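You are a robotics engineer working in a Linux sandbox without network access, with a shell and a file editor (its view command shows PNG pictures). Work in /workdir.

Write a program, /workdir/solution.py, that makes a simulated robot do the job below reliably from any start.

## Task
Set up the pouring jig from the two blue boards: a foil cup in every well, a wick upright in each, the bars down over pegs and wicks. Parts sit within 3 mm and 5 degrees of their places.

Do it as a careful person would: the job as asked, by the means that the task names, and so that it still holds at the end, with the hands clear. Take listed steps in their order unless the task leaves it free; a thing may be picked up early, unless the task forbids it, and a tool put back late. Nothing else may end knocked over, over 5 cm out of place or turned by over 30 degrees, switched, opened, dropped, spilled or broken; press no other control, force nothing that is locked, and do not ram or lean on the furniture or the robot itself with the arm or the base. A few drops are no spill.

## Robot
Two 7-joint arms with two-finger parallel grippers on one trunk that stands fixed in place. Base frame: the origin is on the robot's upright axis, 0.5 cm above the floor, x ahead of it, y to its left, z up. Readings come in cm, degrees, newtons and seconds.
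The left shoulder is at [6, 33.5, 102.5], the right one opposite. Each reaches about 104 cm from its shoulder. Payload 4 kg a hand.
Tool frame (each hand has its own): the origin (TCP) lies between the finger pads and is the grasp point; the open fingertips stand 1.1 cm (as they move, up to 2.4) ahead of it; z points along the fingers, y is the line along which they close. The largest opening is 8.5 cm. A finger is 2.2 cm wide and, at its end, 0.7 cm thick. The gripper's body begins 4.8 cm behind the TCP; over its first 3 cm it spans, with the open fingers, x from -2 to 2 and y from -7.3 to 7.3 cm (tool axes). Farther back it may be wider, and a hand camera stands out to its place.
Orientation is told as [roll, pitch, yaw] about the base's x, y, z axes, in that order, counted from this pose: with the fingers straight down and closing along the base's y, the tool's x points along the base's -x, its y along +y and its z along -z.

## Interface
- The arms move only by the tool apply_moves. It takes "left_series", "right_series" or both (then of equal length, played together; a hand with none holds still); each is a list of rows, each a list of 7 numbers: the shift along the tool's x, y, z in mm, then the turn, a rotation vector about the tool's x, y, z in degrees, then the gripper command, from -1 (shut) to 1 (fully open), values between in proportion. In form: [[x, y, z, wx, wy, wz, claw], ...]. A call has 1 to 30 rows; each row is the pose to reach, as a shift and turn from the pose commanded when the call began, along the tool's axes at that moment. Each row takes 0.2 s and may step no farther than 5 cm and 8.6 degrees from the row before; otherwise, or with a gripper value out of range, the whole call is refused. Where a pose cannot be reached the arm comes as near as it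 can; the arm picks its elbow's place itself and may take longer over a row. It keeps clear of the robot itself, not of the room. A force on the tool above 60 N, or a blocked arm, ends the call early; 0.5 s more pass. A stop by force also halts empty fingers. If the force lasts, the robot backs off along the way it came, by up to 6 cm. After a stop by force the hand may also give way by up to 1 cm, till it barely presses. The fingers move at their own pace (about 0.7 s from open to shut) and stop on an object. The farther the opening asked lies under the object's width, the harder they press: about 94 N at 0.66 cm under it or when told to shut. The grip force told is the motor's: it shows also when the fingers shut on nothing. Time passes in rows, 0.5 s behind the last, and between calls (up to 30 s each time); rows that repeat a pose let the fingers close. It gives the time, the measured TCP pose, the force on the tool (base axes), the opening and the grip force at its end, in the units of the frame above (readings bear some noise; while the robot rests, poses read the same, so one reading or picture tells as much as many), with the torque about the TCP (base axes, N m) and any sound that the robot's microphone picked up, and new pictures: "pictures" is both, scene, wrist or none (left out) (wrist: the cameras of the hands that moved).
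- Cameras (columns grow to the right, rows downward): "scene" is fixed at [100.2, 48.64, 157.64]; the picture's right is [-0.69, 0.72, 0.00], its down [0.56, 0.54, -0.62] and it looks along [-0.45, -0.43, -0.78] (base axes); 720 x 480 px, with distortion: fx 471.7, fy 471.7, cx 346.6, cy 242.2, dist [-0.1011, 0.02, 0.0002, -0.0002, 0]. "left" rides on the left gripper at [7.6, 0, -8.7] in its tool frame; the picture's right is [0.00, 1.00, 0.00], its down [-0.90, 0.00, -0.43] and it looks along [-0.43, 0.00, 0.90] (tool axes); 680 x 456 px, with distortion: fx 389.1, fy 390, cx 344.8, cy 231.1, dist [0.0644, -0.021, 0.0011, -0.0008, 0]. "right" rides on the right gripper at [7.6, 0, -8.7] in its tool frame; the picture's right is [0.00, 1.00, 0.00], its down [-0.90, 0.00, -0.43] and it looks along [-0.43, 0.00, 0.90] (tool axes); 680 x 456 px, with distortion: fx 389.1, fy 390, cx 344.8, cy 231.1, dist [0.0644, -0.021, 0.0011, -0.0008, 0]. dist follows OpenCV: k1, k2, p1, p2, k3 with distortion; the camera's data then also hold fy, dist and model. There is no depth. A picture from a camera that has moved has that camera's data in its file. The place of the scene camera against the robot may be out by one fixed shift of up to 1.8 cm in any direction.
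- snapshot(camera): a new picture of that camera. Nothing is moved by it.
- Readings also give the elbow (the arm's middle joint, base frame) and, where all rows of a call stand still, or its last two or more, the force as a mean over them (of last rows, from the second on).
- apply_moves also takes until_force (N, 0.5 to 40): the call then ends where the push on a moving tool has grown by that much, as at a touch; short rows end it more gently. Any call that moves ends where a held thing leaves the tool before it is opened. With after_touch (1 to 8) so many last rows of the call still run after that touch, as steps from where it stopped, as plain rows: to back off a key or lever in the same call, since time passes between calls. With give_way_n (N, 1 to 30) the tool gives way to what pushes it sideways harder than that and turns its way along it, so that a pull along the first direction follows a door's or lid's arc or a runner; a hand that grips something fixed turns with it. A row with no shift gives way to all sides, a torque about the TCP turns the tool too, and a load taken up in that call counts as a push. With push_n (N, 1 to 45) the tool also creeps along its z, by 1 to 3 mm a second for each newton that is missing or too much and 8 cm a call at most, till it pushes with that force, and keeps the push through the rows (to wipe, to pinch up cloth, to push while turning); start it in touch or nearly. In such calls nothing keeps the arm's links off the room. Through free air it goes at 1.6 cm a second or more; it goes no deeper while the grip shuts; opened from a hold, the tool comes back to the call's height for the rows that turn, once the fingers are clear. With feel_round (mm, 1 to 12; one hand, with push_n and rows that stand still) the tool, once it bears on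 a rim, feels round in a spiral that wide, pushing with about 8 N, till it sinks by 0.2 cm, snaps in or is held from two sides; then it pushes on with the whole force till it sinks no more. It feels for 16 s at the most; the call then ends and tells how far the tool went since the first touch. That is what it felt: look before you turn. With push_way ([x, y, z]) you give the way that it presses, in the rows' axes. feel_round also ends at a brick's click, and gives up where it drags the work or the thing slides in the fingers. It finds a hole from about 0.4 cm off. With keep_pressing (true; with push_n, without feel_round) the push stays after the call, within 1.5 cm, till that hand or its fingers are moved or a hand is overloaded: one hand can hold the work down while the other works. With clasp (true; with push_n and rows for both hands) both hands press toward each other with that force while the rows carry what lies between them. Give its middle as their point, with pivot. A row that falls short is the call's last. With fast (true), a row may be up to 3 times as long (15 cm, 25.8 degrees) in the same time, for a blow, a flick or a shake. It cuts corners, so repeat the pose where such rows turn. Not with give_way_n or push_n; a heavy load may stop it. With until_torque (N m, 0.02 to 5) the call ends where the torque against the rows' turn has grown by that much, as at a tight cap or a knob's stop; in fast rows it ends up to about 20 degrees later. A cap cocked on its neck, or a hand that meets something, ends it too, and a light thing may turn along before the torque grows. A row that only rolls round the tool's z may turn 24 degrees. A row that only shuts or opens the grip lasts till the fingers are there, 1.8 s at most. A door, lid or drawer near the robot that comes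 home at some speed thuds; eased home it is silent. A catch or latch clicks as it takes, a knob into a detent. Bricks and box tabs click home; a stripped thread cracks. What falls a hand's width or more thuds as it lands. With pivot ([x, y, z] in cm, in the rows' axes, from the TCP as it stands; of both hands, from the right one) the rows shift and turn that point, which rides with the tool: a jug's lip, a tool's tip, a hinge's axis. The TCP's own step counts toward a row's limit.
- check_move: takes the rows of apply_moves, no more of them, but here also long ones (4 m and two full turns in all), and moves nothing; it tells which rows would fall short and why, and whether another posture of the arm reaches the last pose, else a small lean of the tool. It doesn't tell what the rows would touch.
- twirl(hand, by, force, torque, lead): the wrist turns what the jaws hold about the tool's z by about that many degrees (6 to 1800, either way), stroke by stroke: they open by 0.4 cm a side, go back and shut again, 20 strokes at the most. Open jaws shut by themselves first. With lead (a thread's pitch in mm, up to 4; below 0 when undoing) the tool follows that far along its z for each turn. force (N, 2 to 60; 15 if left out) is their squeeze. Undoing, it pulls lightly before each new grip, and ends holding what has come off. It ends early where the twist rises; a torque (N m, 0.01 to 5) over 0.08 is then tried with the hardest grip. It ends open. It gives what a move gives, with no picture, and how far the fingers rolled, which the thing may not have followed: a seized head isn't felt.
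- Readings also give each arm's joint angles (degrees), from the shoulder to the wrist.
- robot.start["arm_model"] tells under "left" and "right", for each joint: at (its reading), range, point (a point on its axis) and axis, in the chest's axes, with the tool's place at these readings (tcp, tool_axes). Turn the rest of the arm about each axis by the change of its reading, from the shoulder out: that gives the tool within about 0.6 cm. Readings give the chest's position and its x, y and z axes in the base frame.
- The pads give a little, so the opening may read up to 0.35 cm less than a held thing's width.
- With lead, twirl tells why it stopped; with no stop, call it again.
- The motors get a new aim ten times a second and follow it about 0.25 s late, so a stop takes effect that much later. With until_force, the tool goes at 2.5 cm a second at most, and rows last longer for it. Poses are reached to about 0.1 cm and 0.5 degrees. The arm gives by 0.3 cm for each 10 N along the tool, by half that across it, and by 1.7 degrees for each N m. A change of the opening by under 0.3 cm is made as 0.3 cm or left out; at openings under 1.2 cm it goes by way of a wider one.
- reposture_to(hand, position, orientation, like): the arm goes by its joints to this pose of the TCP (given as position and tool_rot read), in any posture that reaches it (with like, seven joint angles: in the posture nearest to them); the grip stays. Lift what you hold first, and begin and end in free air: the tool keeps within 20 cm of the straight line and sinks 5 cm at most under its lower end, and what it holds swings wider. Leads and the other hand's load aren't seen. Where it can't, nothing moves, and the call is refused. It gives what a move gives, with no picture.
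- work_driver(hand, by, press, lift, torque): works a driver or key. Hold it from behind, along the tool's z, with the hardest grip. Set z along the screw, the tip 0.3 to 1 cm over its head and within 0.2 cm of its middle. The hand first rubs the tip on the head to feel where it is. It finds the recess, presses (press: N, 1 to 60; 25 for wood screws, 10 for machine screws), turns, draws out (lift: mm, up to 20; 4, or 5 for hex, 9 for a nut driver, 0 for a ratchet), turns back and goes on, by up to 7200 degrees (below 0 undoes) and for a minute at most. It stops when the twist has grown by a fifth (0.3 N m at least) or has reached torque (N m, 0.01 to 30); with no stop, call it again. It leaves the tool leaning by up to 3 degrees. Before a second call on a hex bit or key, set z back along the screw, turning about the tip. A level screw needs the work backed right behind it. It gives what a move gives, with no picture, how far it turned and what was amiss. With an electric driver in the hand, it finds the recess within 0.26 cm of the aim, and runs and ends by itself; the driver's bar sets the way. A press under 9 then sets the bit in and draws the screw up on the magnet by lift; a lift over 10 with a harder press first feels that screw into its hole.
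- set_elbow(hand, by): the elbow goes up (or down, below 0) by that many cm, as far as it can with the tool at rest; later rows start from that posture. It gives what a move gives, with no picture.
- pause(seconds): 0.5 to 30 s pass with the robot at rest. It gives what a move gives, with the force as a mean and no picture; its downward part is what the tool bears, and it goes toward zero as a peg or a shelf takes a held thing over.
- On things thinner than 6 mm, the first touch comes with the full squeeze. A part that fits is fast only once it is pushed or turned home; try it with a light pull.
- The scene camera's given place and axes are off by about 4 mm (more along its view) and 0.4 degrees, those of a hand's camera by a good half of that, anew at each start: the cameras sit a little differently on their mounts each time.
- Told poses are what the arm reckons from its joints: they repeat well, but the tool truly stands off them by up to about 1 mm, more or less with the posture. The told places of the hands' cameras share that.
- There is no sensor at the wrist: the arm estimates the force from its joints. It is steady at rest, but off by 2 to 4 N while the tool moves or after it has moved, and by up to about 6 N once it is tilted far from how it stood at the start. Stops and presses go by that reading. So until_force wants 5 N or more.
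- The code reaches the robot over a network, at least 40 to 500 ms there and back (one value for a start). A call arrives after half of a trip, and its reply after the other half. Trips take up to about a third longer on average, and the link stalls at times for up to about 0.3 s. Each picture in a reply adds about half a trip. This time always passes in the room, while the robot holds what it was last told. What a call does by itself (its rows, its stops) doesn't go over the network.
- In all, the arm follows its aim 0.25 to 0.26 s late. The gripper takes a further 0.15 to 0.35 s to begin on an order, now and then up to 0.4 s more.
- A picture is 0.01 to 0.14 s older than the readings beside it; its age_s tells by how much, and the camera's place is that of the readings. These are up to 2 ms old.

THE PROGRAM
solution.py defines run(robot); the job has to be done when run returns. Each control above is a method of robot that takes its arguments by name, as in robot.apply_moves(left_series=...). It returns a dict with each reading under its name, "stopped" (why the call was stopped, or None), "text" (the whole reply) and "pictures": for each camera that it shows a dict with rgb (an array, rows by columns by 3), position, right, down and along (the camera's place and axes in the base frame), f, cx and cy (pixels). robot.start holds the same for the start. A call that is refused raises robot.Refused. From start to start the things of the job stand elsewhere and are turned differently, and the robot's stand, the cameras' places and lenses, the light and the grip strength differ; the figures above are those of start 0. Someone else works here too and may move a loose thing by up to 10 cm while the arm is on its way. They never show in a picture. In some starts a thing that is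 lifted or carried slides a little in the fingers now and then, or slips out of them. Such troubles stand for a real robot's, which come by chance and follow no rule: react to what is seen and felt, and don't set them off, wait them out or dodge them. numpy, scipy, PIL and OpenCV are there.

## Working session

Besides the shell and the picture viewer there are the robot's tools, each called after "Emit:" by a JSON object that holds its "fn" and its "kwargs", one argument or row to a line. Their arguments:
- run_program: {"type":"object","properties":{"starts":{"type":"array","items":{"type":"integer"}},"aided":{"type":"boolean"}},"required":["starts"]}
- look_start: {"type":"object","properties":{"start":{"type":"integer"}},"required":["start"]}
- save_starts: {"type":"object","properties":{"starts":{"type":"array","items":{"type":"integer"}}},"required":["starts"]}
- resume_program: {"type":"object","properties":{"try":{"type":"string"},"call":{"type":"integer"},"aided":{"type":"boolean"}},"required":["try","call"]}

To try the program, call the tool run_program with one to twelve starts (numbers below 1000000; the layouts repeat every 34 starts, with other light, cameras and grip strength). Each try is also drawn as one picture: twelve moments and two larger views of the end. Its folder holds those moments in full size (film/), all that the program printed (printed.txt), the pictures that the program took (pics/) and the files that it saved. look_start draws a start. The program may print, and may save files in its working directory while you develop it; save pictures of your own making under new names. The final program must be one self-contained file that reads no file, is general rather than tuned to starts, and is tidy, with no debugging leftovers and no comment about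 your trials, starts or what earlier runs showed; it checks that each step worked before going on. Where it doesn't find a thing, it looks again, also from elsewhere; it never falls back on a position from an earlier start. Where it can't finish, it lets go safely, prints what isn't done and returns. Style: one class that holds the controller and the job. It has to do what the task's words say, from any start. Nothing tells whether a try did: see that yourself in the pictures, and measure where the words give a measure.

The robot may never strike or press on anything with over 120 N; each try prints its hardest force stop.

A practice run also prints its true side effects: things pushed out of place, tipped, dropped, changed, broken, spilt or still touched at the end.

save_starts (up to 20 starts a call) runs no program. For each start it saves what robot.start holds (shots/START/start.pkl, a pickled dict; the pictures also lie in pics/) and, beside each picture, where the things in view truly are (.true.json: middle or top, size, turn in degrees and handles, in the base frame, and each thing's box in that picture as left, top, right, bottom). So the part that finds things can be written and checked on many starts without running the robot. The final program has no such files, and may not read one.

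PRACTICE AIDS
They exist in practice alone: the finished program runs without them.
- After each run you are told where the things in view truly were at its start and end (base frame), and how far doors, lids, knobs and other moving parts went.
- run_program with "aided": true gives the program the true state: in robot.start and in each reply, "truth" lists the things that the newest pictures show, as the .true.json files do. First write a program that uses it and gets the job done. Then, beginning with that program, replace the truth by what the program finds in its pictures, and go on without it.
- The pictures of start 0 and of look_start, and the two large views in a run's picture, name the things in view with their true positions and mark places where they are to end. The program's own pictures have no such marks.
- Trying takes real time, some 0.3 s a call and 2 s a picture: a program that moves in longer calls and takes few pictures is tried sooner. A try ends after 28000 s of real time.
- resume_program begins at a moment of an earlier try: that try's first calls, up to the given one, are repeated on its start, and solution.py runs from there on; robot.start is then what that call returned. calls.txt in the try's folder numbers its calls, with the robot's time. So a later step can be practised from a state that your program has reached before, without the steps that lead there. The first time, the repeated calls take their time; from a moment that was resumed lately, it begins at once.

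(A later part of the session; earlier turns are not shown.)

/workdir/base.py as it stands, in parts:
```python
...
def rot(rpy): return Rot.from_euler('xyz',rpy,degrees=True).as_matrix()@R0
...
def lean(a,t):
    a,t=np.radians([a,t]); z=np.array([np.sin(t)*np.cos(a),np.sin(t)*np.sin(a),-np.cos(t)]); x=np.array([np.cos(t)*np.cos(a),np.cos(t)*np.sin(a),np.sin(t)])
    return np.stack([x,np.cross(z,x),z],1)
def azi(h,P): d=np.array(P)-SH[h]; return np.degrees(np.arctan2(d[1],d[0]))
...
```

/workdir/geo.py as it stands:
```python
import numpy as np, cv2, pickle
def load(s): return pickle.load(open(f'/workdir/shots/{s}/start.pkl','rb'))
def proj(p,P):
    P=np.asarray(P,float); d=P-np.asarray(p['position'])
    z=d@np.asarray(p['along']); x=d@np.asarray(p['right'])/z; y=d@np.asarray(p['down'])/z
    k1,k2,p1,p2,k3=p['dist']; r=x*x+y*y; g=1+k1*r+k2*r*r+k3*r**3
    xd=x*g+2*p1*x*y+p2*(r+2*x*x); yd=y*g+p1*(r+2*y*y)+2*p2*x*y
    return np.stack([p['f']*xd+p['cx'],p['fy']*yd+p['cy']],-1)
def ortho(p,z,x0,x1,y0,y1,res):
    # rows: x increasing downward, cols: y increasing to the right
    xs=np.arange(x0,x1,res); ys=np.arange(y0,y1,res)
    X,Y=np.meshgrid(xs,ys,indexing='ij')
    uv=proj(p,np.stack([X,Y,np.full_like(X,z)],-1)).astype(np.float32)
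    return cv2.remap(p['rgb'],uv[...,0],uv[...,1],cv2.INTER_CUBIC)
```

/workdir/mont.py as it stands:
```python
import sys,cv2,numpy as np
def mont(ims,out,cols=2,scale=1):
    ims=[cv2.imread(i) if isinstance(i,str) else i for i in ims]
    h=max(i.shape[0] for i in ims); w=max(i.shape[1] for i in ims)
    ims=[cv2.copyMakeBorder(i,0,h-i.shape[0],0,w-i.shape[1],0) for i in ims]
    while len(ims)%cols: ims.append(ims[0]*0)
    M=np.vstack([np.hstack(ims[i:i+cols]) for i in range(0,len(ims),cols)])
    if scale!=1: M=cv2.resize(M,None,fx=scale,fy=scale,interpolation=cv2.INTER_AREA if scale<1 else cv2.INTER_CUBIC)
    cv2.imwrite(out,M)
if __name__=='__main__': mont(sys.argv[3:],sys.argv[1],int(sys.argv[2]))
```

Emit:
{"fn": "run_program", "kwargs": {
  "starts": [0]
}}

```text
start 0: the program ran to its end; ended at 66 s after 54 calls; force stops 0; side effects: none; picture: runs/005_start0/film.png
truly, at the start (base frame, cm): pouring jig middle [70.5, 4.2, 78.2], turned -91.0 degrees; pleated foil cup middle [62.7, 37.6, 77.1], turned -91.0 degrees; pleated foil cup middle [59.2, 32.0, 76.9], turned -25.0 degrees; pleated foil cup middle [62.4, 24.0, 77.1], turned -45.0 degrees; pleated foil cup middle [69.3, 37.5, 77.1], turned -22.0 degrees; pleated foil cup middle [69.1, 30.7, 77.1], turned 1.0 degrees; pleated foil cup middle [71.1, 20.7, 77.1], turned -86.0 degrees; pleated foil cup middle [78.1, 36.8, 77.1], turned -74.0 degrees; pleated foil cup middle [78.3, 24.4, 77.1], turned -55.0 degrees; long straight wick middle [59.6, -12.1, 77.2], turned 73.0 degrees; long straight wick middle [78.1, -11.0, 77.2], turned 36.0 degrees; long straight wick middle [68.6, -18.7, 78.0], turned -17.0 degrees; long straight wick middle [77.2, -16.3, 78.0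], turned -43.0 degrees; long straight wick middle [76.8, -22.3, 78.0], turned -129.0 degrees; long straight wick middle [58.6, -30.5, 77.2], turned 9.0 degrees; long straight wick middle [59.2, -22.5, 77.2], turned 153.0 degrees
truly, at the end (base frame, cm): pouring jig middle [70.5, 4.2, 78.2], turned -91.0 degrees; pleated foil cup middle [62.7, 37.6, 77.1], turned -91.0 degrees; pleated foil cup middle [59.2, 32.0, 76.9], turned -25.0 degrees; pleated foil cup middle [62.4, 24.0, 77.1], turned -45.0 degrees; pleated foil cup middle [69.3, 37.5, 77.1], turned -22.0 degrees; pleated foil cup middle [69.1, 30.7, 77.1], turned 1.0 degrees; pleated foil cup middle [71.1, 20.7, 77.1], turned -86.0 degrees; pleated foil cup middle [78.1, 36.8, 77.1], turned -74.0 degrees; pleated foil cup middle [78.3, 24.4, 77.1], turned -55.0 degrees; long straight wick middle [59.6, -12.1, 77.2], turned 73.0 degrees; long straight wick middle [78.1, -11.0, 77.2], turned 36.0 degrees; long straight wick middle [68.6, -18.7, 78.0], turned -17.0 degrees; long straight wick middle [77.2, -16.3, 78.0], turned -43.0 degrees; long straight wick middle [76.8, -22.3, 78.0], turned -129.0 degrees; long straight wick middle [58.6, -30.5, 77.2], turned 9.0 degrees; long straight wick middle [59.2, -22.5, 77.2], turned 153.0 degrees
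0.2] w 8.52 gf 0.1 J [5.9, 40.1, -10.3, 97.4, 19.4, 18.8, -16.0]
reach 65.8
wick right t 36.8 pos [68.79, -18.6, 84.59] err [0.054 0.068 0.041] [ 0.1   0.02 -0.  ] F [-0.6, -0.5, -0.7] w 8.52 gf 0.1 J [10.2, 56.1, -6.6, 53.7, 5.7, 70.5, -2.4]
reach 34.9
wick right t 39.6 pos [63.05, -20.07, 82.01] err [-0.01  -0.06   0.051] [0.14 0.24 0.13] F [3.8, -0.7, 1.5] w 8.52 gf 0.1 J [17.4, 43.8, 7.4, 125.9, 7.0, -39.6, -8.6]
reach 47.9
wick right t 41.9 pos [63.95, -24.74, 96.62] err [ 0.055 -0.026  0.058] [ 0.02 -0.1   0.07] F [2.4, 0.0, 0.2] w 8.52 gf 0.1 J [-0.3, 24.4, -11.3, 100.0, 10.7, 26.2, -8.4]
 right t 44.2 pos [63.94, -24.72, 96.58] err [ 0.045 -0.006  0.018] [ 0.02 -0.1   0.07] F [2.4, 0.0, 0.2] w 6.04 gf 0.0 J [-0.3, 24.4, -11.2, 100.0, 10.7, 26.1, -8.5]
 right t 46.3 pos [63.94, -24.72, 96.58] err [ 0.045 -0.006  0.018] [ 0.02 -0.1   0.07] F [2.5, 0.0, 0.2] w 4.52 gf 0.0 J [-0.3, 24.4, -11.2, 100.0, 10.7, 26.1, -8.5]
 right t 48.2 pos [63.94, -24.72, 96.58] err [ 0.045 -0.006  0.018] [ 0.02 -0.1   0.07] F [2.5, 0.0, 0.2] w 3.92 gf 0.1 J [-0.3, 24.4, -11.2, 100.0, 10.7, 26.1, -8.5]
 right t 50.5 pos [63.94, -24.72, 96.58] err [ 0.045 -0.006  0.018] [ 0.02 -0.1   0.07] F [2.5, 0.0, 0.2] w 1.84 gf 0.1 J [-0.3, 24.4, -11.2, 100.0, 10.7, 26.1, -8.5]
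 right t 52.6 pos [63.93, -24.72, 96.58] err [ 0.035 -0.006  0.018] [ 0.02 -0.1   0.07] F [2.5, 0.0, 0.2] w 1.04 gf 1.0 J [-0.3, 24.4, -11.2, 100.0, 10.7, 26.1, -8.5]
 right t 54.7 pos [63.94, -24.72, 96.58] err [ 0.045 -0.006  0.018] [ 0.02 -0.1   0.07] F [2.5, 0.0, 0.2] w 0.0 gf 66.1 J [-0.3, 24.4, -11.2, 100.0, 10.7, 26.1, -8.5]
reach 46.5
cups left t 58.6 pos [63.36, 30.22, 95.58] err [-0.047 -0.039  0.012] [-0.01 -0.1   0.03] F [0.9, 1.5, -0.7] w 8.52 gf 0.0 J [-6.9, 24.2, -12.9, 102.9, 13.5, 23.9, -11.3]
reach 47.9
cups left t 60.1 pos [66.04, 30.84, 83.9] err [ 0.     0.004 -0.001] [ 0.08 -0.2  -0.22] F [1.2, 1.7, 0.4] w 8.52 gf 0.1 J [-3.3, 38.8, -7.7, 100.1, 15.7, 16.7, -13.0]
reach 61.3
cups left t 61.7 pos [68.57, 30.71, 84.54] err [-0.012 -0.013  0.008] [ 0.1   0.1  -0.05] F [0.5, 0.0, -0.5] w 8.52 gf 0.1 J [-1.7, 49.9, -7.7, 67.5, 7.1, 58.0, -3.9]
reach 33.7
cups left t 64.5 pos [63.35, 30.95, 81.97] err [-0.063 -0.002  0.011] [ 0.19 -0.01 -0.23] F [1.1, 2.7, -0.7] w 8.52 gf 0.1 J [6.4, 43.6, 6.9, 128.1, 5.9, -41.8, -7.0]
reach 38.3
cups left t 66.2 pos [56.12, 32.08, 83.9] err [-0.018 -0.006 -0.001] [ 0.27 -0.11 -0.26] F [1.4, 1.5, 0.3] w 8.52 gf 0.1 J [-1.1, 30.0, -2.6, 119.3, 11.6, 5.7, -10.3]
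```

```bash
cd /workdir; head -24 runs/005_start0/printed.txt | cut -c1-220; P=runs/005_start0/pics; F=($(ls $P/*.png | grep -v 000_)); python3 mont.py v/a.png 3 ${F[1]} ${F[4]} ${F[6]} ${F[10]} ${F[13]} ${F[19]} ${F[20]} ${F[21]} ${F[24]}
```

```text
flip left t 6.9 pos [45.03, 40.01, 105.03] err [0.03 0.01 0.03] [-0.18  0.13  0.  ] F [-0.3, 1.0, 0.7] w 8.52 gf 0.0 J [-23.4, 13.6, -16.6, 90.8, 3.9, 76.4, 16.3]
flip right t 11.8 pos [43.4, -14.94, 108.68] err [-0.09  0.02  0.02] [ 0.18  0.13 -0.1 ] F [0.1, -0.9, 0.1] w 8.52 gf 0.0 J [17.8, 14.7, -10.3, 82.1, 2.4, 83.4, -18.1]
reach 49.8
jig right t 14.2 pos [63.78, 0.35, 94.98] err [-0.025  0.063 -0.007] [-0.22  0.22 -0.07] F [0.0, -0.6, 0.8] w 8.52 gf 0.0 J [25.0, 32.2, -7.2, 96.1, 17.0, 12.6, -14.8]
reach 49.8
jig right t 15.5 pos [65.52, 1.31, 87.21] err [-0.017  0.011 -0.034] [ 0.02  0.13 -0.04] F [2.9, -0.2, 1.3] w 8.52 gf 0.1 J [28.5, 41.2, -1.9, 96.5, 17.4, 2.5, -16.4]
reach 41.2
jig right t 17.1 pos [63.51, 0.1, 85.4] err [-0.019 -0.026 -0.024] [-0.05  0.09  0.09] F [3.3, -0.8, 0.4] w 8.52 gf 0.1 J [35.3, 44.6, 8.4, 114.2, 7.6, -33.9, -10.5]
reach 54.7
jig right t 19.0 pos [64.74, 4.17, 87.31] err [-0.012  0.001  0.066] [0.08 0.1  0.16] F [3.6, -2.7, 0.7] w 8.52 gf 0.1 J [69.1, 52.8, 46.8, 86.9, -23.0, 20.9, -26.6]
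reach 54.4
jig right t 20.6 pos [66.82, -3.35, 84.21] err [-0.043 -0.012  0.103] [-0.07 -0.21  0.14] F [1.7, -0.6, 0.6] w 8.52 gf 0.3 J [49.0, 48.0, 29.9, 87.3, -21.7, 22.2, -9.6]
reach 49.8
jig right t 22.9 pos [67.54, -7.32, 82.93] err [ 0.022 -0.013 -0.007] [ 0.16 -0.11  0.09] F [2.0, 0.1, 1.8] w 8.52 gf 0.1 J [-17.1, 58.6, -44.6, 95.1, 9.9, 5.7, 45.9]
reach 47.4
bars right t 25.4 pos [65.47, -32.08, 84.5] err [ 0.032 -0.007  0.099] [ 0.1  -0.3  -0.03] F [3.1, 1.5, 0.9] w 8.52 gf 0.0 J [3.2, 37.1, 4.0, 101.4, -10.1, 16.5, 9.8]
reach 64.1
bars right t 27.2 pos [68.72, -32.0, 85.01] err [ 0.08  -0.003 -0.039] [-0.1  -0.   -0.07] F [-0.2, 0.0, 1.1] w 8.52 gf 0.1 J [3.5, 52.9, 6.1, 59.3, -5.1, 68.0, 3.5]
reach 32.3
bars right t 30.0 pos [61.98, -32.17, 84.22] err [ 0.001 -0.013 -0.059] [ 0.13  0.1  -0.12] F [2.9, -0.9, 1.7] w 8.52 gf 0.0 J [-5.2, 39.7, -7.3, 130.1, -3.5, -39.5, 6.7]
reach 56.1
bars right t 32.6 pos [66.76, -35.22, 84.1] err [ 0.01  -0.013 -0.007] [ 0.26 -0.14  0.23] F [0.1, 0.1, 0.1] w 8.52 gf 0.0 J [-44.1, 62.5, -57.7, 79.7, 27.1, 47.2, 56.6]
reach 49.1
wick right t 34.9 pos [65.63, -19.41, 83.91] err [ 0.011 -0.005  0.009] [0.09 0.02 0.14] F [1.2, -1.1, -0.2] w 8.52 gf 0.1 J [5.9, 40.1, -10.3, 97.4, 19.4, 18.8, -16.0]
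```

View /workdir/v/a.png

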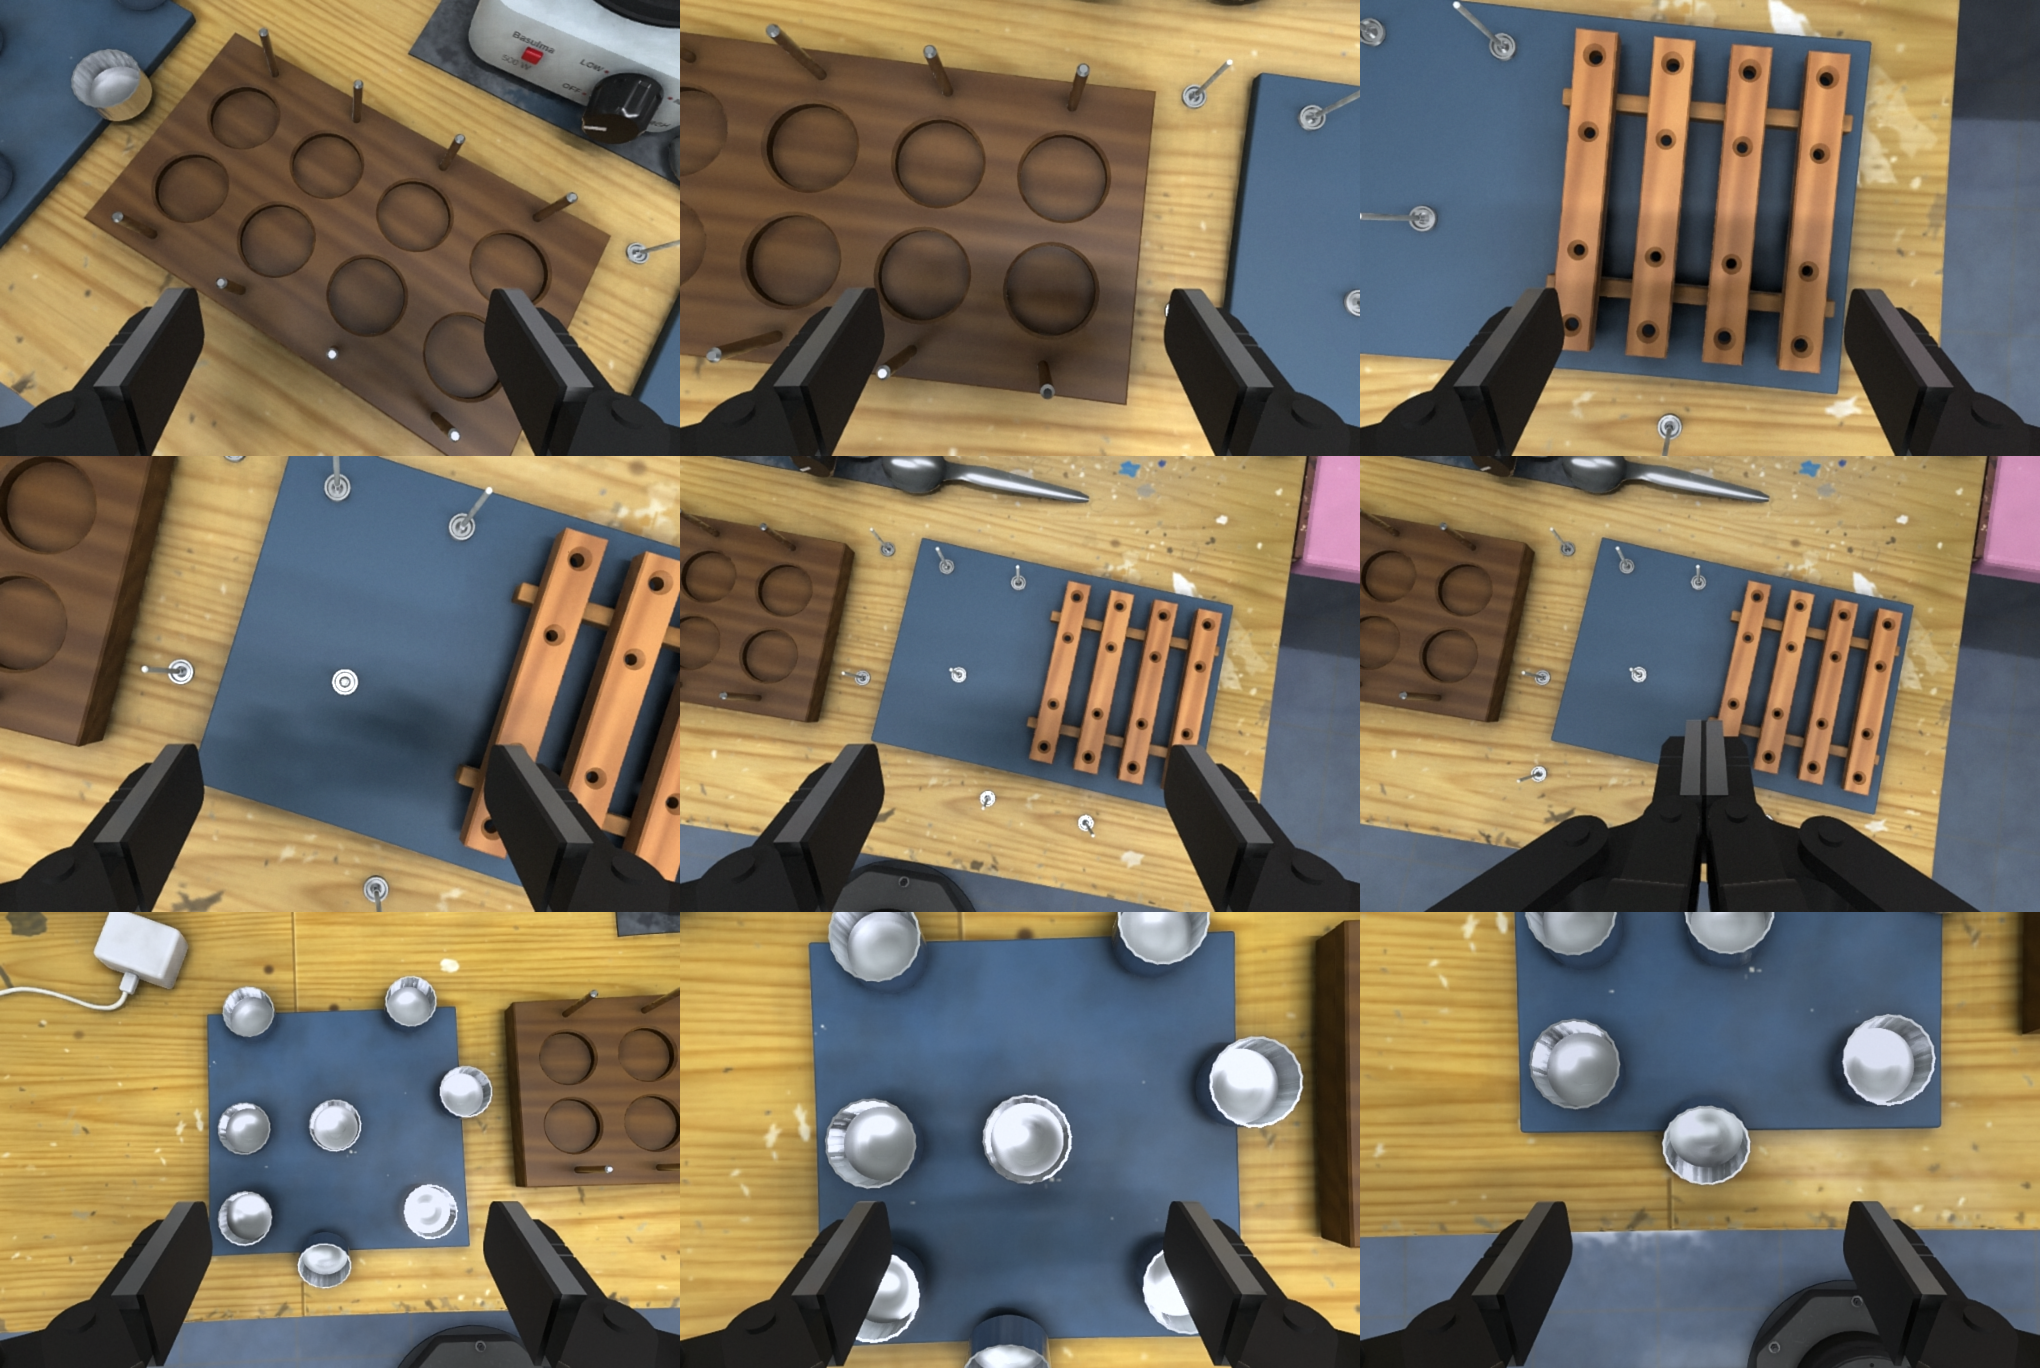

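```bash
cd /workdir; python3 -c "
from geo import *; from base import *
np.set_printoptions(precision=3,suppress=True,linewidth=200)
L=pickle.load(open('runs/005_start0/log.pkl','rb'))
print(L[0].keys()); print(L[0]['text'])
for d in L:
    h=d['cam'];p=d['pictures'][h]
    if h+'_tool_rot' not in d: continue
    R=rot(d[h+'_tool_rot']); 
    print(h,R.T@(p['position']-np.array(d[h+'_position'])),R.T@p['along'],R.T@p['right'],p['age_s'])
"
python3 -c "
from geo import *; from mont import mont
L=pickle.load(open('runs/005_start0/log.pkl','rb'))
def crop(i,x0,y0,x1,y1,s):
    d=L[i]; return cv2.resize(d['pictures'][d['cam']]['rgb'][y0:y1,x0:x1,::-1],None,fx=s,fy=s,interpolation=cv2.INTER_CUBIC)
mont([crop(6,190,20,340,170,4),crop(4,300,40,450,190,4),crop(12,270,130,420,280,4),crop(21,270,150,420,300,4),crop(23,270,150,420,300,4),crop(19,270,230,420,380,4)],'v/a.png',3)
"
```

```text
dict_keys(['stopped', 'text', 'taken', 'pictures', 'tag', 'cam'])
taken
```

View /workdir/v/a.png

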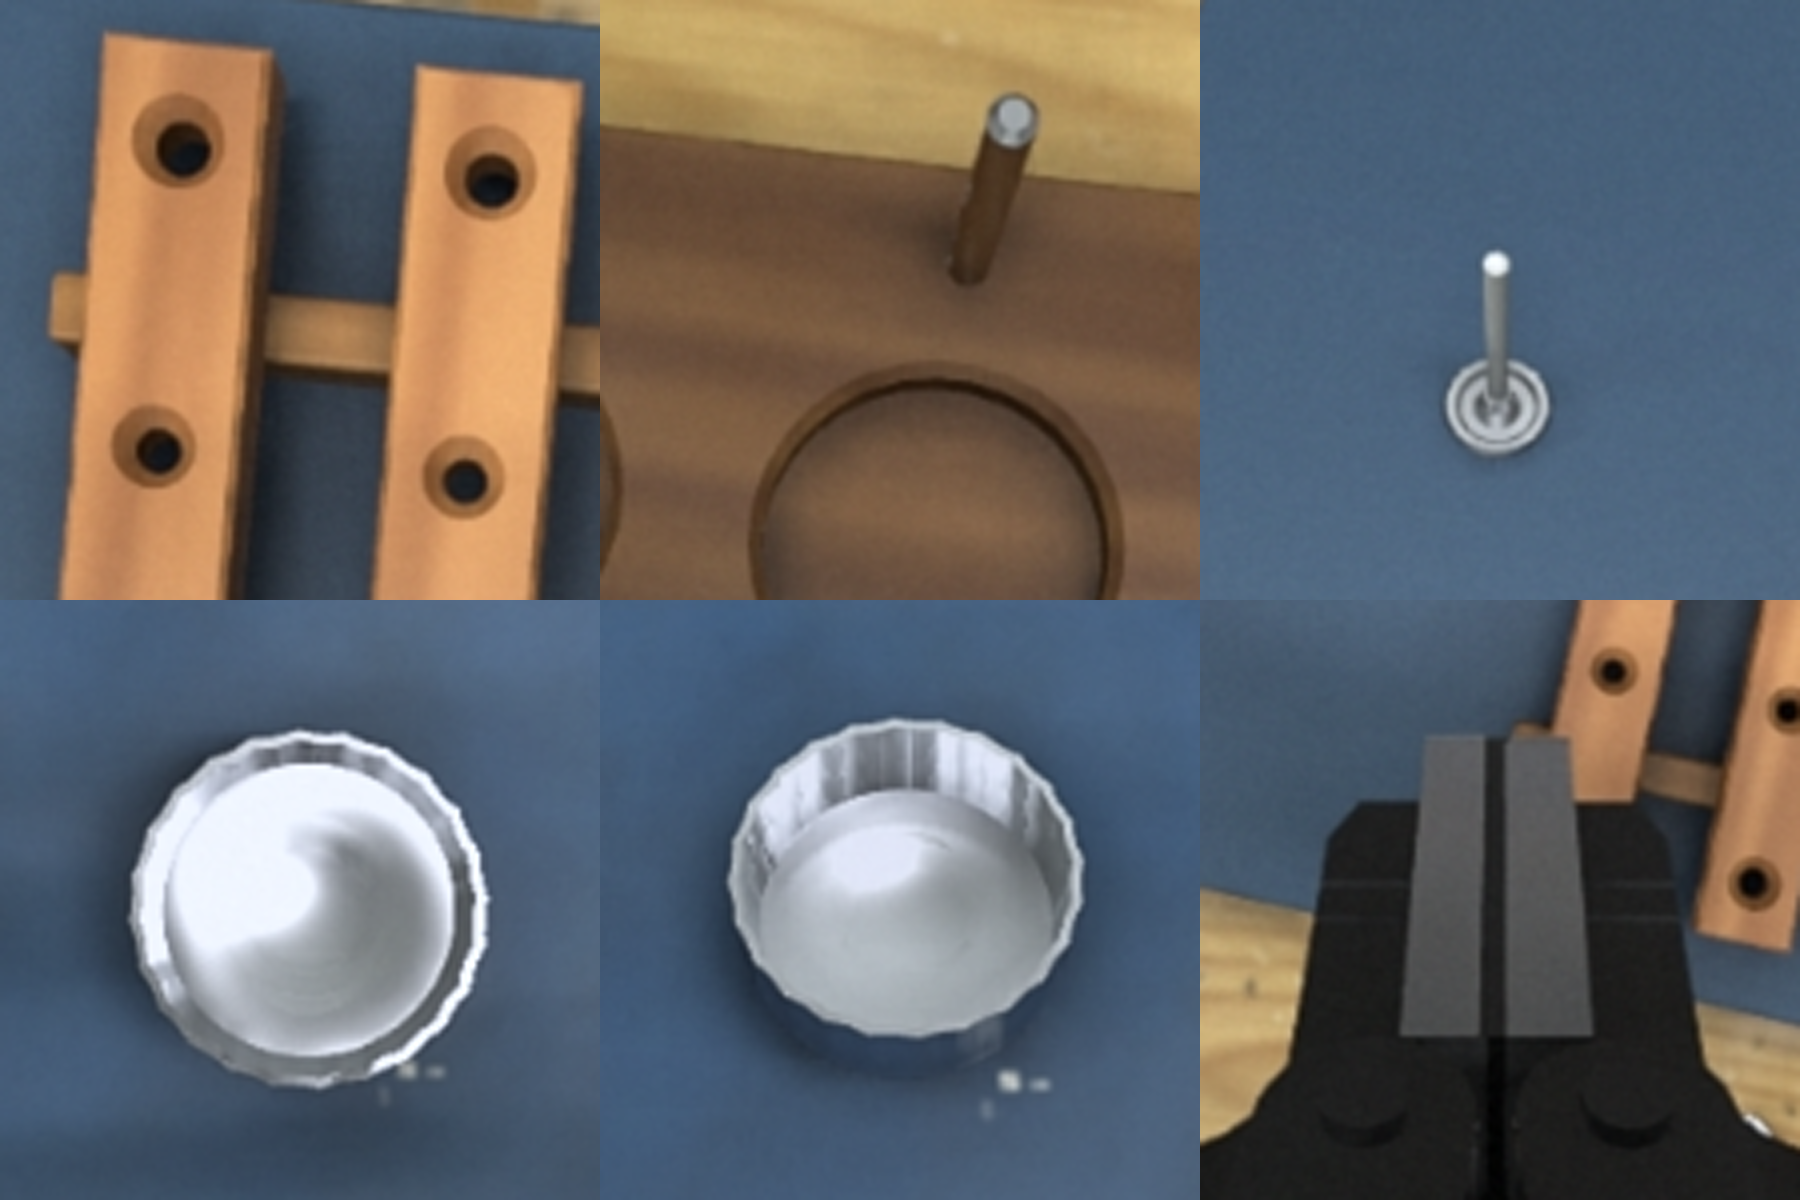

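```bash
cd /workdir; cat > meas.py <<'E'
from geo import *; from mont import mont
from scipy.optimize import least_squares
from scipy.spatial.transform import Rotation as Rot
np.set_printoptions(precision=3,suppress=True,linewidth=200)
L=pickle.load(open('runs/005_start0/log.pkl','rb'))
V=[d['pictures'][d['cam']] for d in L]
ims=[]
for i in (1,4):
    im=ortho(V[i],77.5,61,80,-10,18,0.03); ims.append(im[...,::-1])
for i in (1,4):
    im=ortho(V[i],81,61,80,-10,18,0.03); ims.append(im[...,::-1])
mont(ims,'v/a.png',2)
E
python3 meas.py
```

```text
(no output)
```

View /workdir/v/a.png

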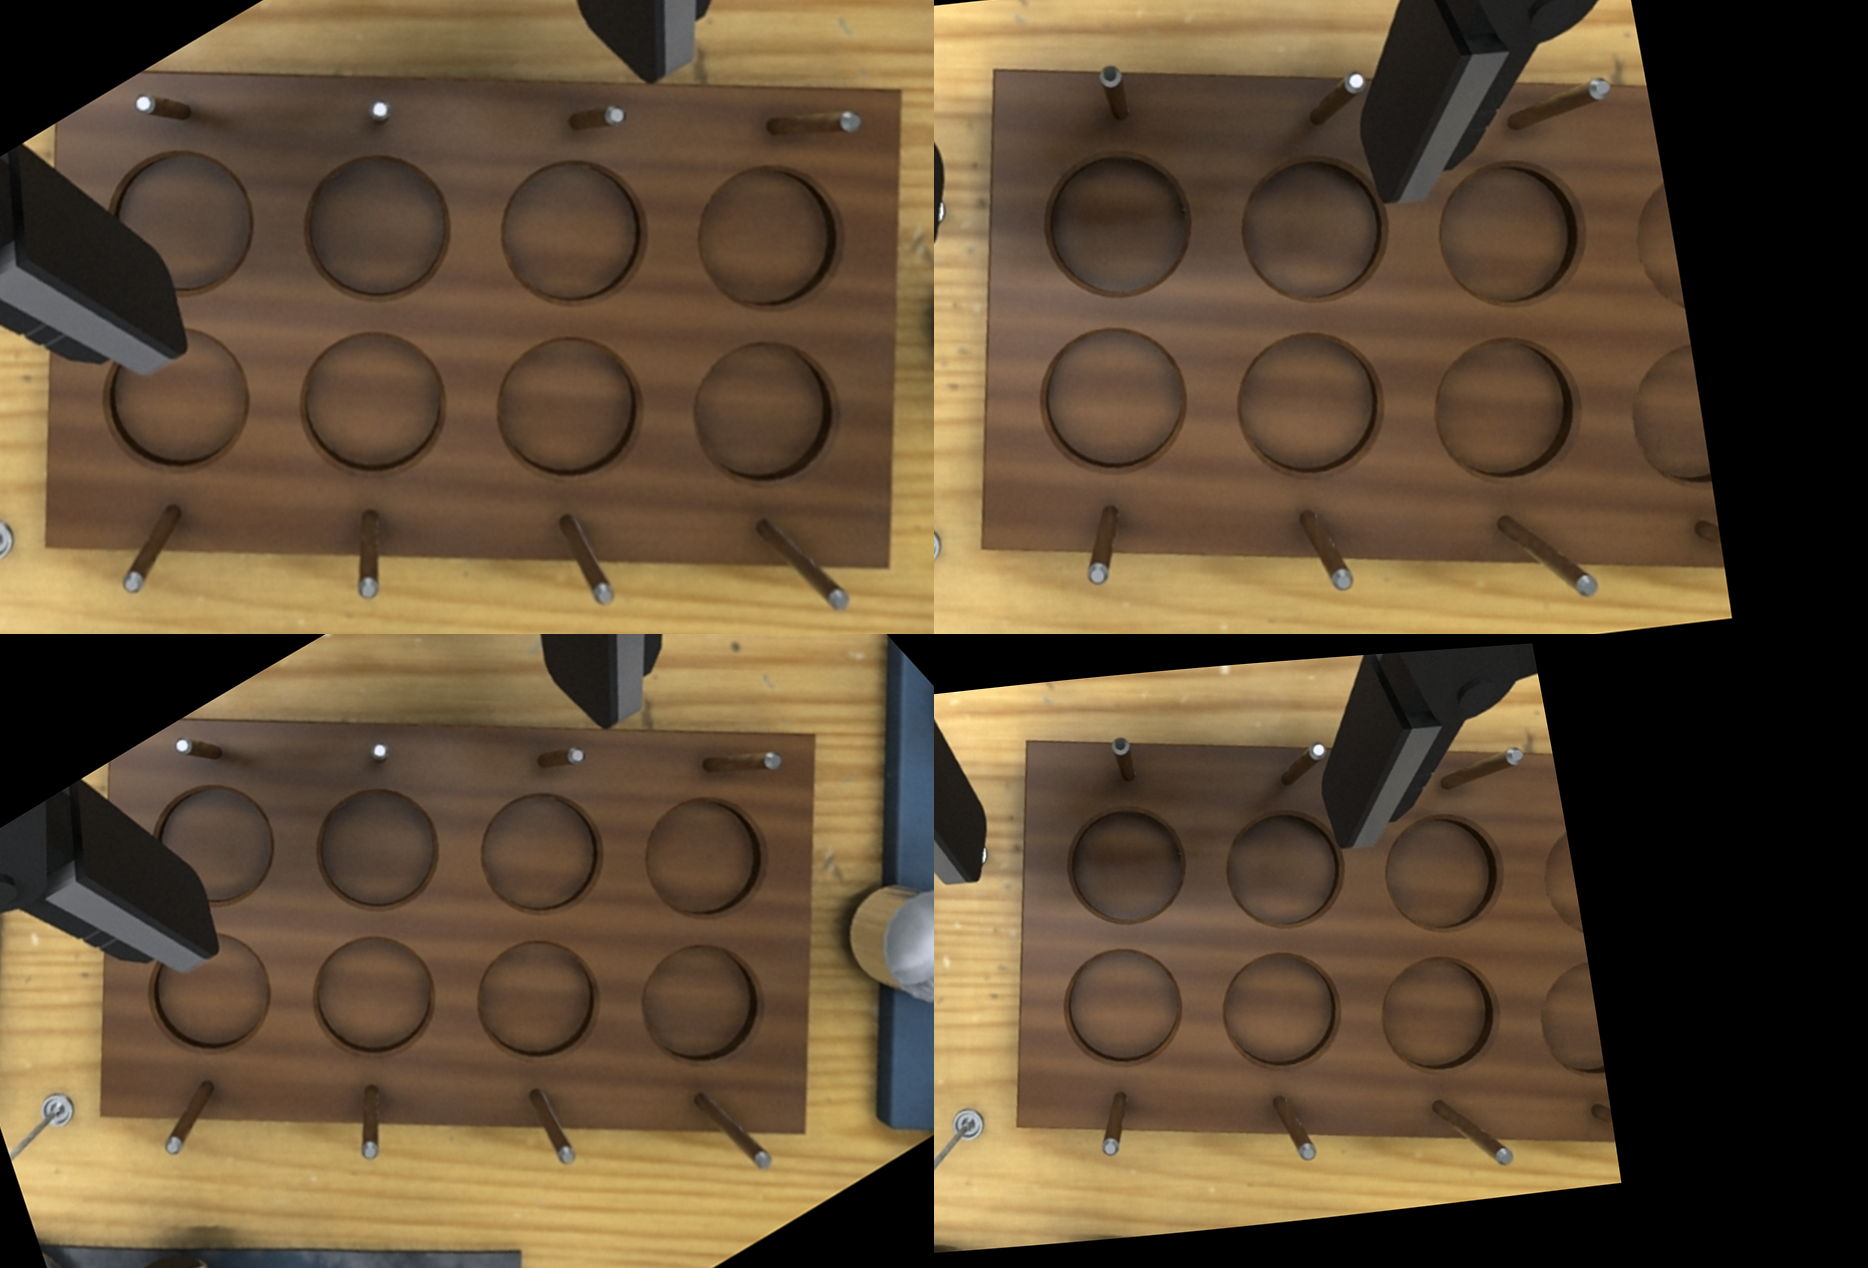

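```bash
cd /workdir; cat > meas.py <<'E'
from geo import *; from mont import mont
from scipy.optimize import least_squares
from scipy.spatial.transform import Rotation as Rot
np.set_printoptions(precision=3,suppress=True,linewidth=200)
L=pickle.load(open('runs/005_start0/log.pkl','rb'))
V=[d['pictures'][d['cam']] for d in L]
def corr(v,d):
    C=np.stack([v['right'],v['down'],v['along']],1); C2=C@Rot.from_rotvec(np.radians(d[3:6])).as_matrix()
    o={**v,'position':v['position']+C@d[:3],'right':C2[:,0],'down':C2[:,1],'along':C2[:,2]}
    if len(d)>6: o['f']=v['f']*(1+d[6]); o['fy']=v['fy']*(1+d[6])
    return o
def blob(v,P,r,feat,search):
    uv=proj(v,P); dist=np.linalg.norm(P-v['position']); rp=r*v['f']/((P-v['position'])@v['along'])
    if not(15<uv[0]<665 and 15<uv[1]<441): return None
    F=feat(v['rgb'].astype(np.float32)); G=cv2.GaussianBlur(F,(0,0),rp*0.6)-cv2.GaussianBlur(F,(0,0),rp*1.3)
    x,y=np.round(uv).astype(int); w=G[y-search:y+search+1,x-search:x+search+1]; j,i=np.unravel_index(w.argmax(),w.shape); x+=i-search;y+=j-search
    dx=(G[y,x-1]-G[y,x+1])/(2*(G[y,x-1]-2*G[y,x]+G[y,x+1])); dy=(G[y-1,x]-G[y+1,x])/(2*(G[y-1,x]-2*G[y,x]+G[y+1,x]))
    return np.array([x+dx,y+dy]),G[y,x]
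grey=lambda I:I[...,2]/(I[...,0]+10)
dark=lambda I:-np.log(I[...,0]+10)
th=np.radians(-91.3); Rj=np.array([[np.cos(th),-np.sin(th),0],[np.sin(th),np.cos(th),0],[0,0,1]])
pts=[np.array([70.5,4.2,81])+Rj@[a,b,0] for b in (-5.9,5.9) for a in (-8.7,-2.9,2.9,8.7)]
obs=[]
for k,P in enumerate(pts):
    for i in (0,1,2,3,4,5,13):
        b=blob(V[i],P,0.2,grey,9)
        if b and b[1]>0.08: obs.append((i,k,b[0]))
# bar holes from view 6
def back(v,uv,z):
    n=cv2.undistortPoints(np.array([[uv]],float),np.array([[v['f'],0,v['cx']],[0,v['fy'],v['cy']],[0,0,1]]),np.array(v['dist']))[0,0]
    d=v['right']*n[0]+v['down']*n[1]+v['along']; return v['position']+d*(z-v['position'][2])/d[2]
H=[(236,57),(229,133),(219,249),(212,324),(312,65),(306,140),(295,257),(289,331),(389,72),(382,148),(371,263),(364,337),(466,79),(459,154),(447,271),(440,345)]
for uv in H:
    P=back(V[6],uv,77.8); pts.append(P); k=len(pts)-1
    for i in (6,7,8,9,10,11,13):
        b=blob(V[i],P,0.25,dark,8)
        if b and b[1]>0.12: obs.append((i,k,b[0]))
def res(x,nd):
    Vs=[corr(v,np.r_[x[:nd],np.zeros(7-nd)]) for v in V[:14]]; X=x[nd:].reshape(-1,3)
    return np.concatenate([proj(Vs[i],X[k])-uv for i,k,uv in obs])
for nd in (0,6,7):
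    r=least_squares(res,np.r_[np.zeros(nd),np.ravel(pts)],loss='cauchy',f_scale=0.7,args=(nd,))
    e=np.linalg.norm(r.fun.reshape(-1,2),axis=1); print(nd,r.x[:nd],'med',np.median(e),np.percentile(e,80),len(e))
    X=r.x[nd:].reshape(-1,3)
    if nd==6:
        print(X); c=X[:8].mean(0); print(c,(X[:8]-c)@Rj)
        for b in range(4): Y=X[8+4*b:12+4*b]; print(np.linalg.norm(Y[3]-Y[0]),np.linalg.norm(Y[2]-Y[1]),Y.mean(0))
        pickle.dump(r.x[:6],open('d0.pkl','wb'))
        for i in range(14): print(i,np.round([e[n] for n,o in enumerate(obs) if o[0]==i],1))
E
python3 meas.py
```

```text
0 [] med 0.6000267790491872 2.3924002230297456 141
6 [ 0.017  0.002  0.379 -0.061  0.011 -0.316] med 0.35323284795961324 0.6233272742189699 141
[[ 64.806  13.014  80.795]
 [ 64.685   7.147  80.883]
 [ 64.57    1.359  80.872]
 [ 64.46   -4.447  80.843]
 [ 76.514  12.671  80.94 ]
 [ 76.451   6.912  80.881]
 [ 76.355   1.125  80.881]
 [ 76.247  -4.665  80.887]
 [ 75.851 -27.022  77.729]
 [ 72.564 -26.795  77.755]
 [ 67.362 -26.452  77.756]
 [ 64.065 -26.245  77.75 ]
 [ 75.59  -30.427  77.814]
 [ 72.342 -30.196  77.754]
 [ 67.136 -29.856  77.756]
 [ 63.855 -29.646  77.814]
 [ 75.369 -33.787  77.813]
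 [ 72.137 -33.59   77.711]
 [ 66.905 -33.238  77.781]
 [ 63.655 -33.029  77.812]
 [ 75.197 -37.2    77.696]
 [ 71.901 -36.977  77.739]
 [ 66.69  -36.626  77.751]
 [ 63.421 -36.397  77.802]]
[70.511  4.14  80.873] [[-8.743 -5.905 -0.078]
 [-2.875 -5.892  0.011]
 [ 2.914 -5.877 -0.001]
 [ 8.722 -5.855 -0.03 ]
 [-8.665  5.808  0.068]
 [-2.907  5.876  0.008]
 [ 2.881  5.911  0.008]
 [ 8.672  5.934  0.014]]
11.811811436103424 5.213056688899872 [ 69.96  -26.629  77.748]
11.761335429920013 5.217025222217052 [ 69.731 -30.031  77.785]
11.738931309359108 5.244578313228424 [ 69.516 -33.411  77.779]
11.8037280814838 5.222971637450714 [ 69.302 -36.8    77.747]
0 [0.4 0.2 0.2 0.1 0.3 0.2 0.1 0. ]
1 [0.4 0.6 0.3 0.6 1.  0.9 0.7 0.8]
2 [0.1 0.3 0.4 0.8 0.1 0.4 0.4 0.6]
3 [0.4 0.2 0.5 0.3 0.3 0.5]
4 [0.2 0.2 1.5 0.2 0.4 0.2]
5 [0.2 0.3 0.1 0.1 0.2]
6 [0.6 0.5 0.  0.7 0.3 0.3 0.1 0.5 0.2 0.6 0.4 0.2 0.6 0.6 0.3 0.5]
7 [0.6 0.6 0.4 0.8 0.3 0.6 0.3 0.5 0.  0.4 0.7 0.4 0.2 0.3 0.4 0.6]
8 [1.2 0.6 0.2 0.8 0.7 0.3 0.1 0.1 0.2 0.4 0.3 0.2 1.1 0.4 0.2 0.4]
9 [0.3 0.2 0.4 0.3 0.4 0.  0.1 0.5 0.4 0.1 0.2 0.4 0.1 0.2 0.3 0.5]
10 [ 0.3  0.5 12.3  0.5  0.4  1.8  2.1  8.2  1.6  7.4]
11 [1.3 0.2 4.8 0.6 0.1 0.2 0.2 8.  0.7]
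12 []
13 [0.8 1.2 0.1 0.  0.1 0.3 0.6 0.2 0.2 0.3 0.2 0.2 0.2 0.4 0.3 0.4 0.2]
7 [ 0.016  0.003  0.37  -0.06   0.015 -0.316  0.001] med 0.34872058962267255 0.6234359979536176 141
```

```bash
cd /workdir; cat > meas2.py <<'E'
from geo import *; from mont import mont; from base import *
np.set_printoptions(precision=3,suppress=True,linewidth=200)
L=pickle.load(open('runs/005_start0/log.pkl','rb'))
V=[d['pictures'][d['cam']] for d in L]
d=pickle.load(open('d0.pkl','rb'))
def corr(v,d):
    C=np.stack([v['right'],v['down'],v['along']],1); C2=C@Rot.from_rotvec(np.radians(d[3:6])).as_matrix()
    return {**v,'position':v['position']+C@d[:3],'right':C2[:,0],'down':C2[:,1],'along':C2[:,2]}
p=np.array([63.94,-24.72,96.58]); R=Rot.from_rotvec(np.radians([0.02,-0.1,0.07])).as_matrix()@lean(azi('right',[68.6,-24,76]),30)
ims=[]
for i in (13,15,17,19):
    v=corr(V[i],d); print(R.T@(v['position']-p),R.T@v['along'],R.T@v['right'],R.T@(V[i]['position']-p))
    ys=np.arange(-7.5,7.5,0.016); zs=np.arange(3.2,-4.5,-0.016); Z,Y=np.meshgrid(zs,ys,indexing='ij')
    uv=proj(v,p+np.stack([np.full_like(Z,1.1),Y,Z],-1)@R.T).astype(np.float32)
    im=cv2.remap(v['rgb'],uv[...,0],uv[...,1],cv2.INTER_CUBIC)[...,::-1]; im=(255*(im/255.)**0.6).astype(np.uint8)
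    for y in range(-7,8): cv2.line(im,(int((y+7.5)/.016),0),(int((y+7.5)/.016),600),(0,255,0) if y else (0,0,255),1)
    for z in range(-4,4): cv2.line(im,(0,int((3.2-z)/.016)),(1000,int((3.2-z)/.016)),(0,255,0) if z else (0,0,255),1)
    ims.append(im)
mont(ims,'v/a.png',2)
E
python3 meas2.py
```

```text
[ 7.258  0.03  -8.474] [-0.432  0.002  0.902] [ 0.004  1.    -0.001] [ 7.424  0.012 -8.816]
[ 7.236  0.019 -8.453] [-0.432  0.002  0.902] [ 0.004  1.    -0.   ] [ 7.401  0.    -8.794]
[ 7.236  0.019 -8.453] [-0.432  0.002  0.902] [ 0.004  1.    -0.   ] [ 7.401  0.    -8.794]
[ 7.236  0.019 -8.453] [-0.432  0.002  0.902] [ 0.004  1.    -0.001] [ 7.401  0.    -8.794]
```

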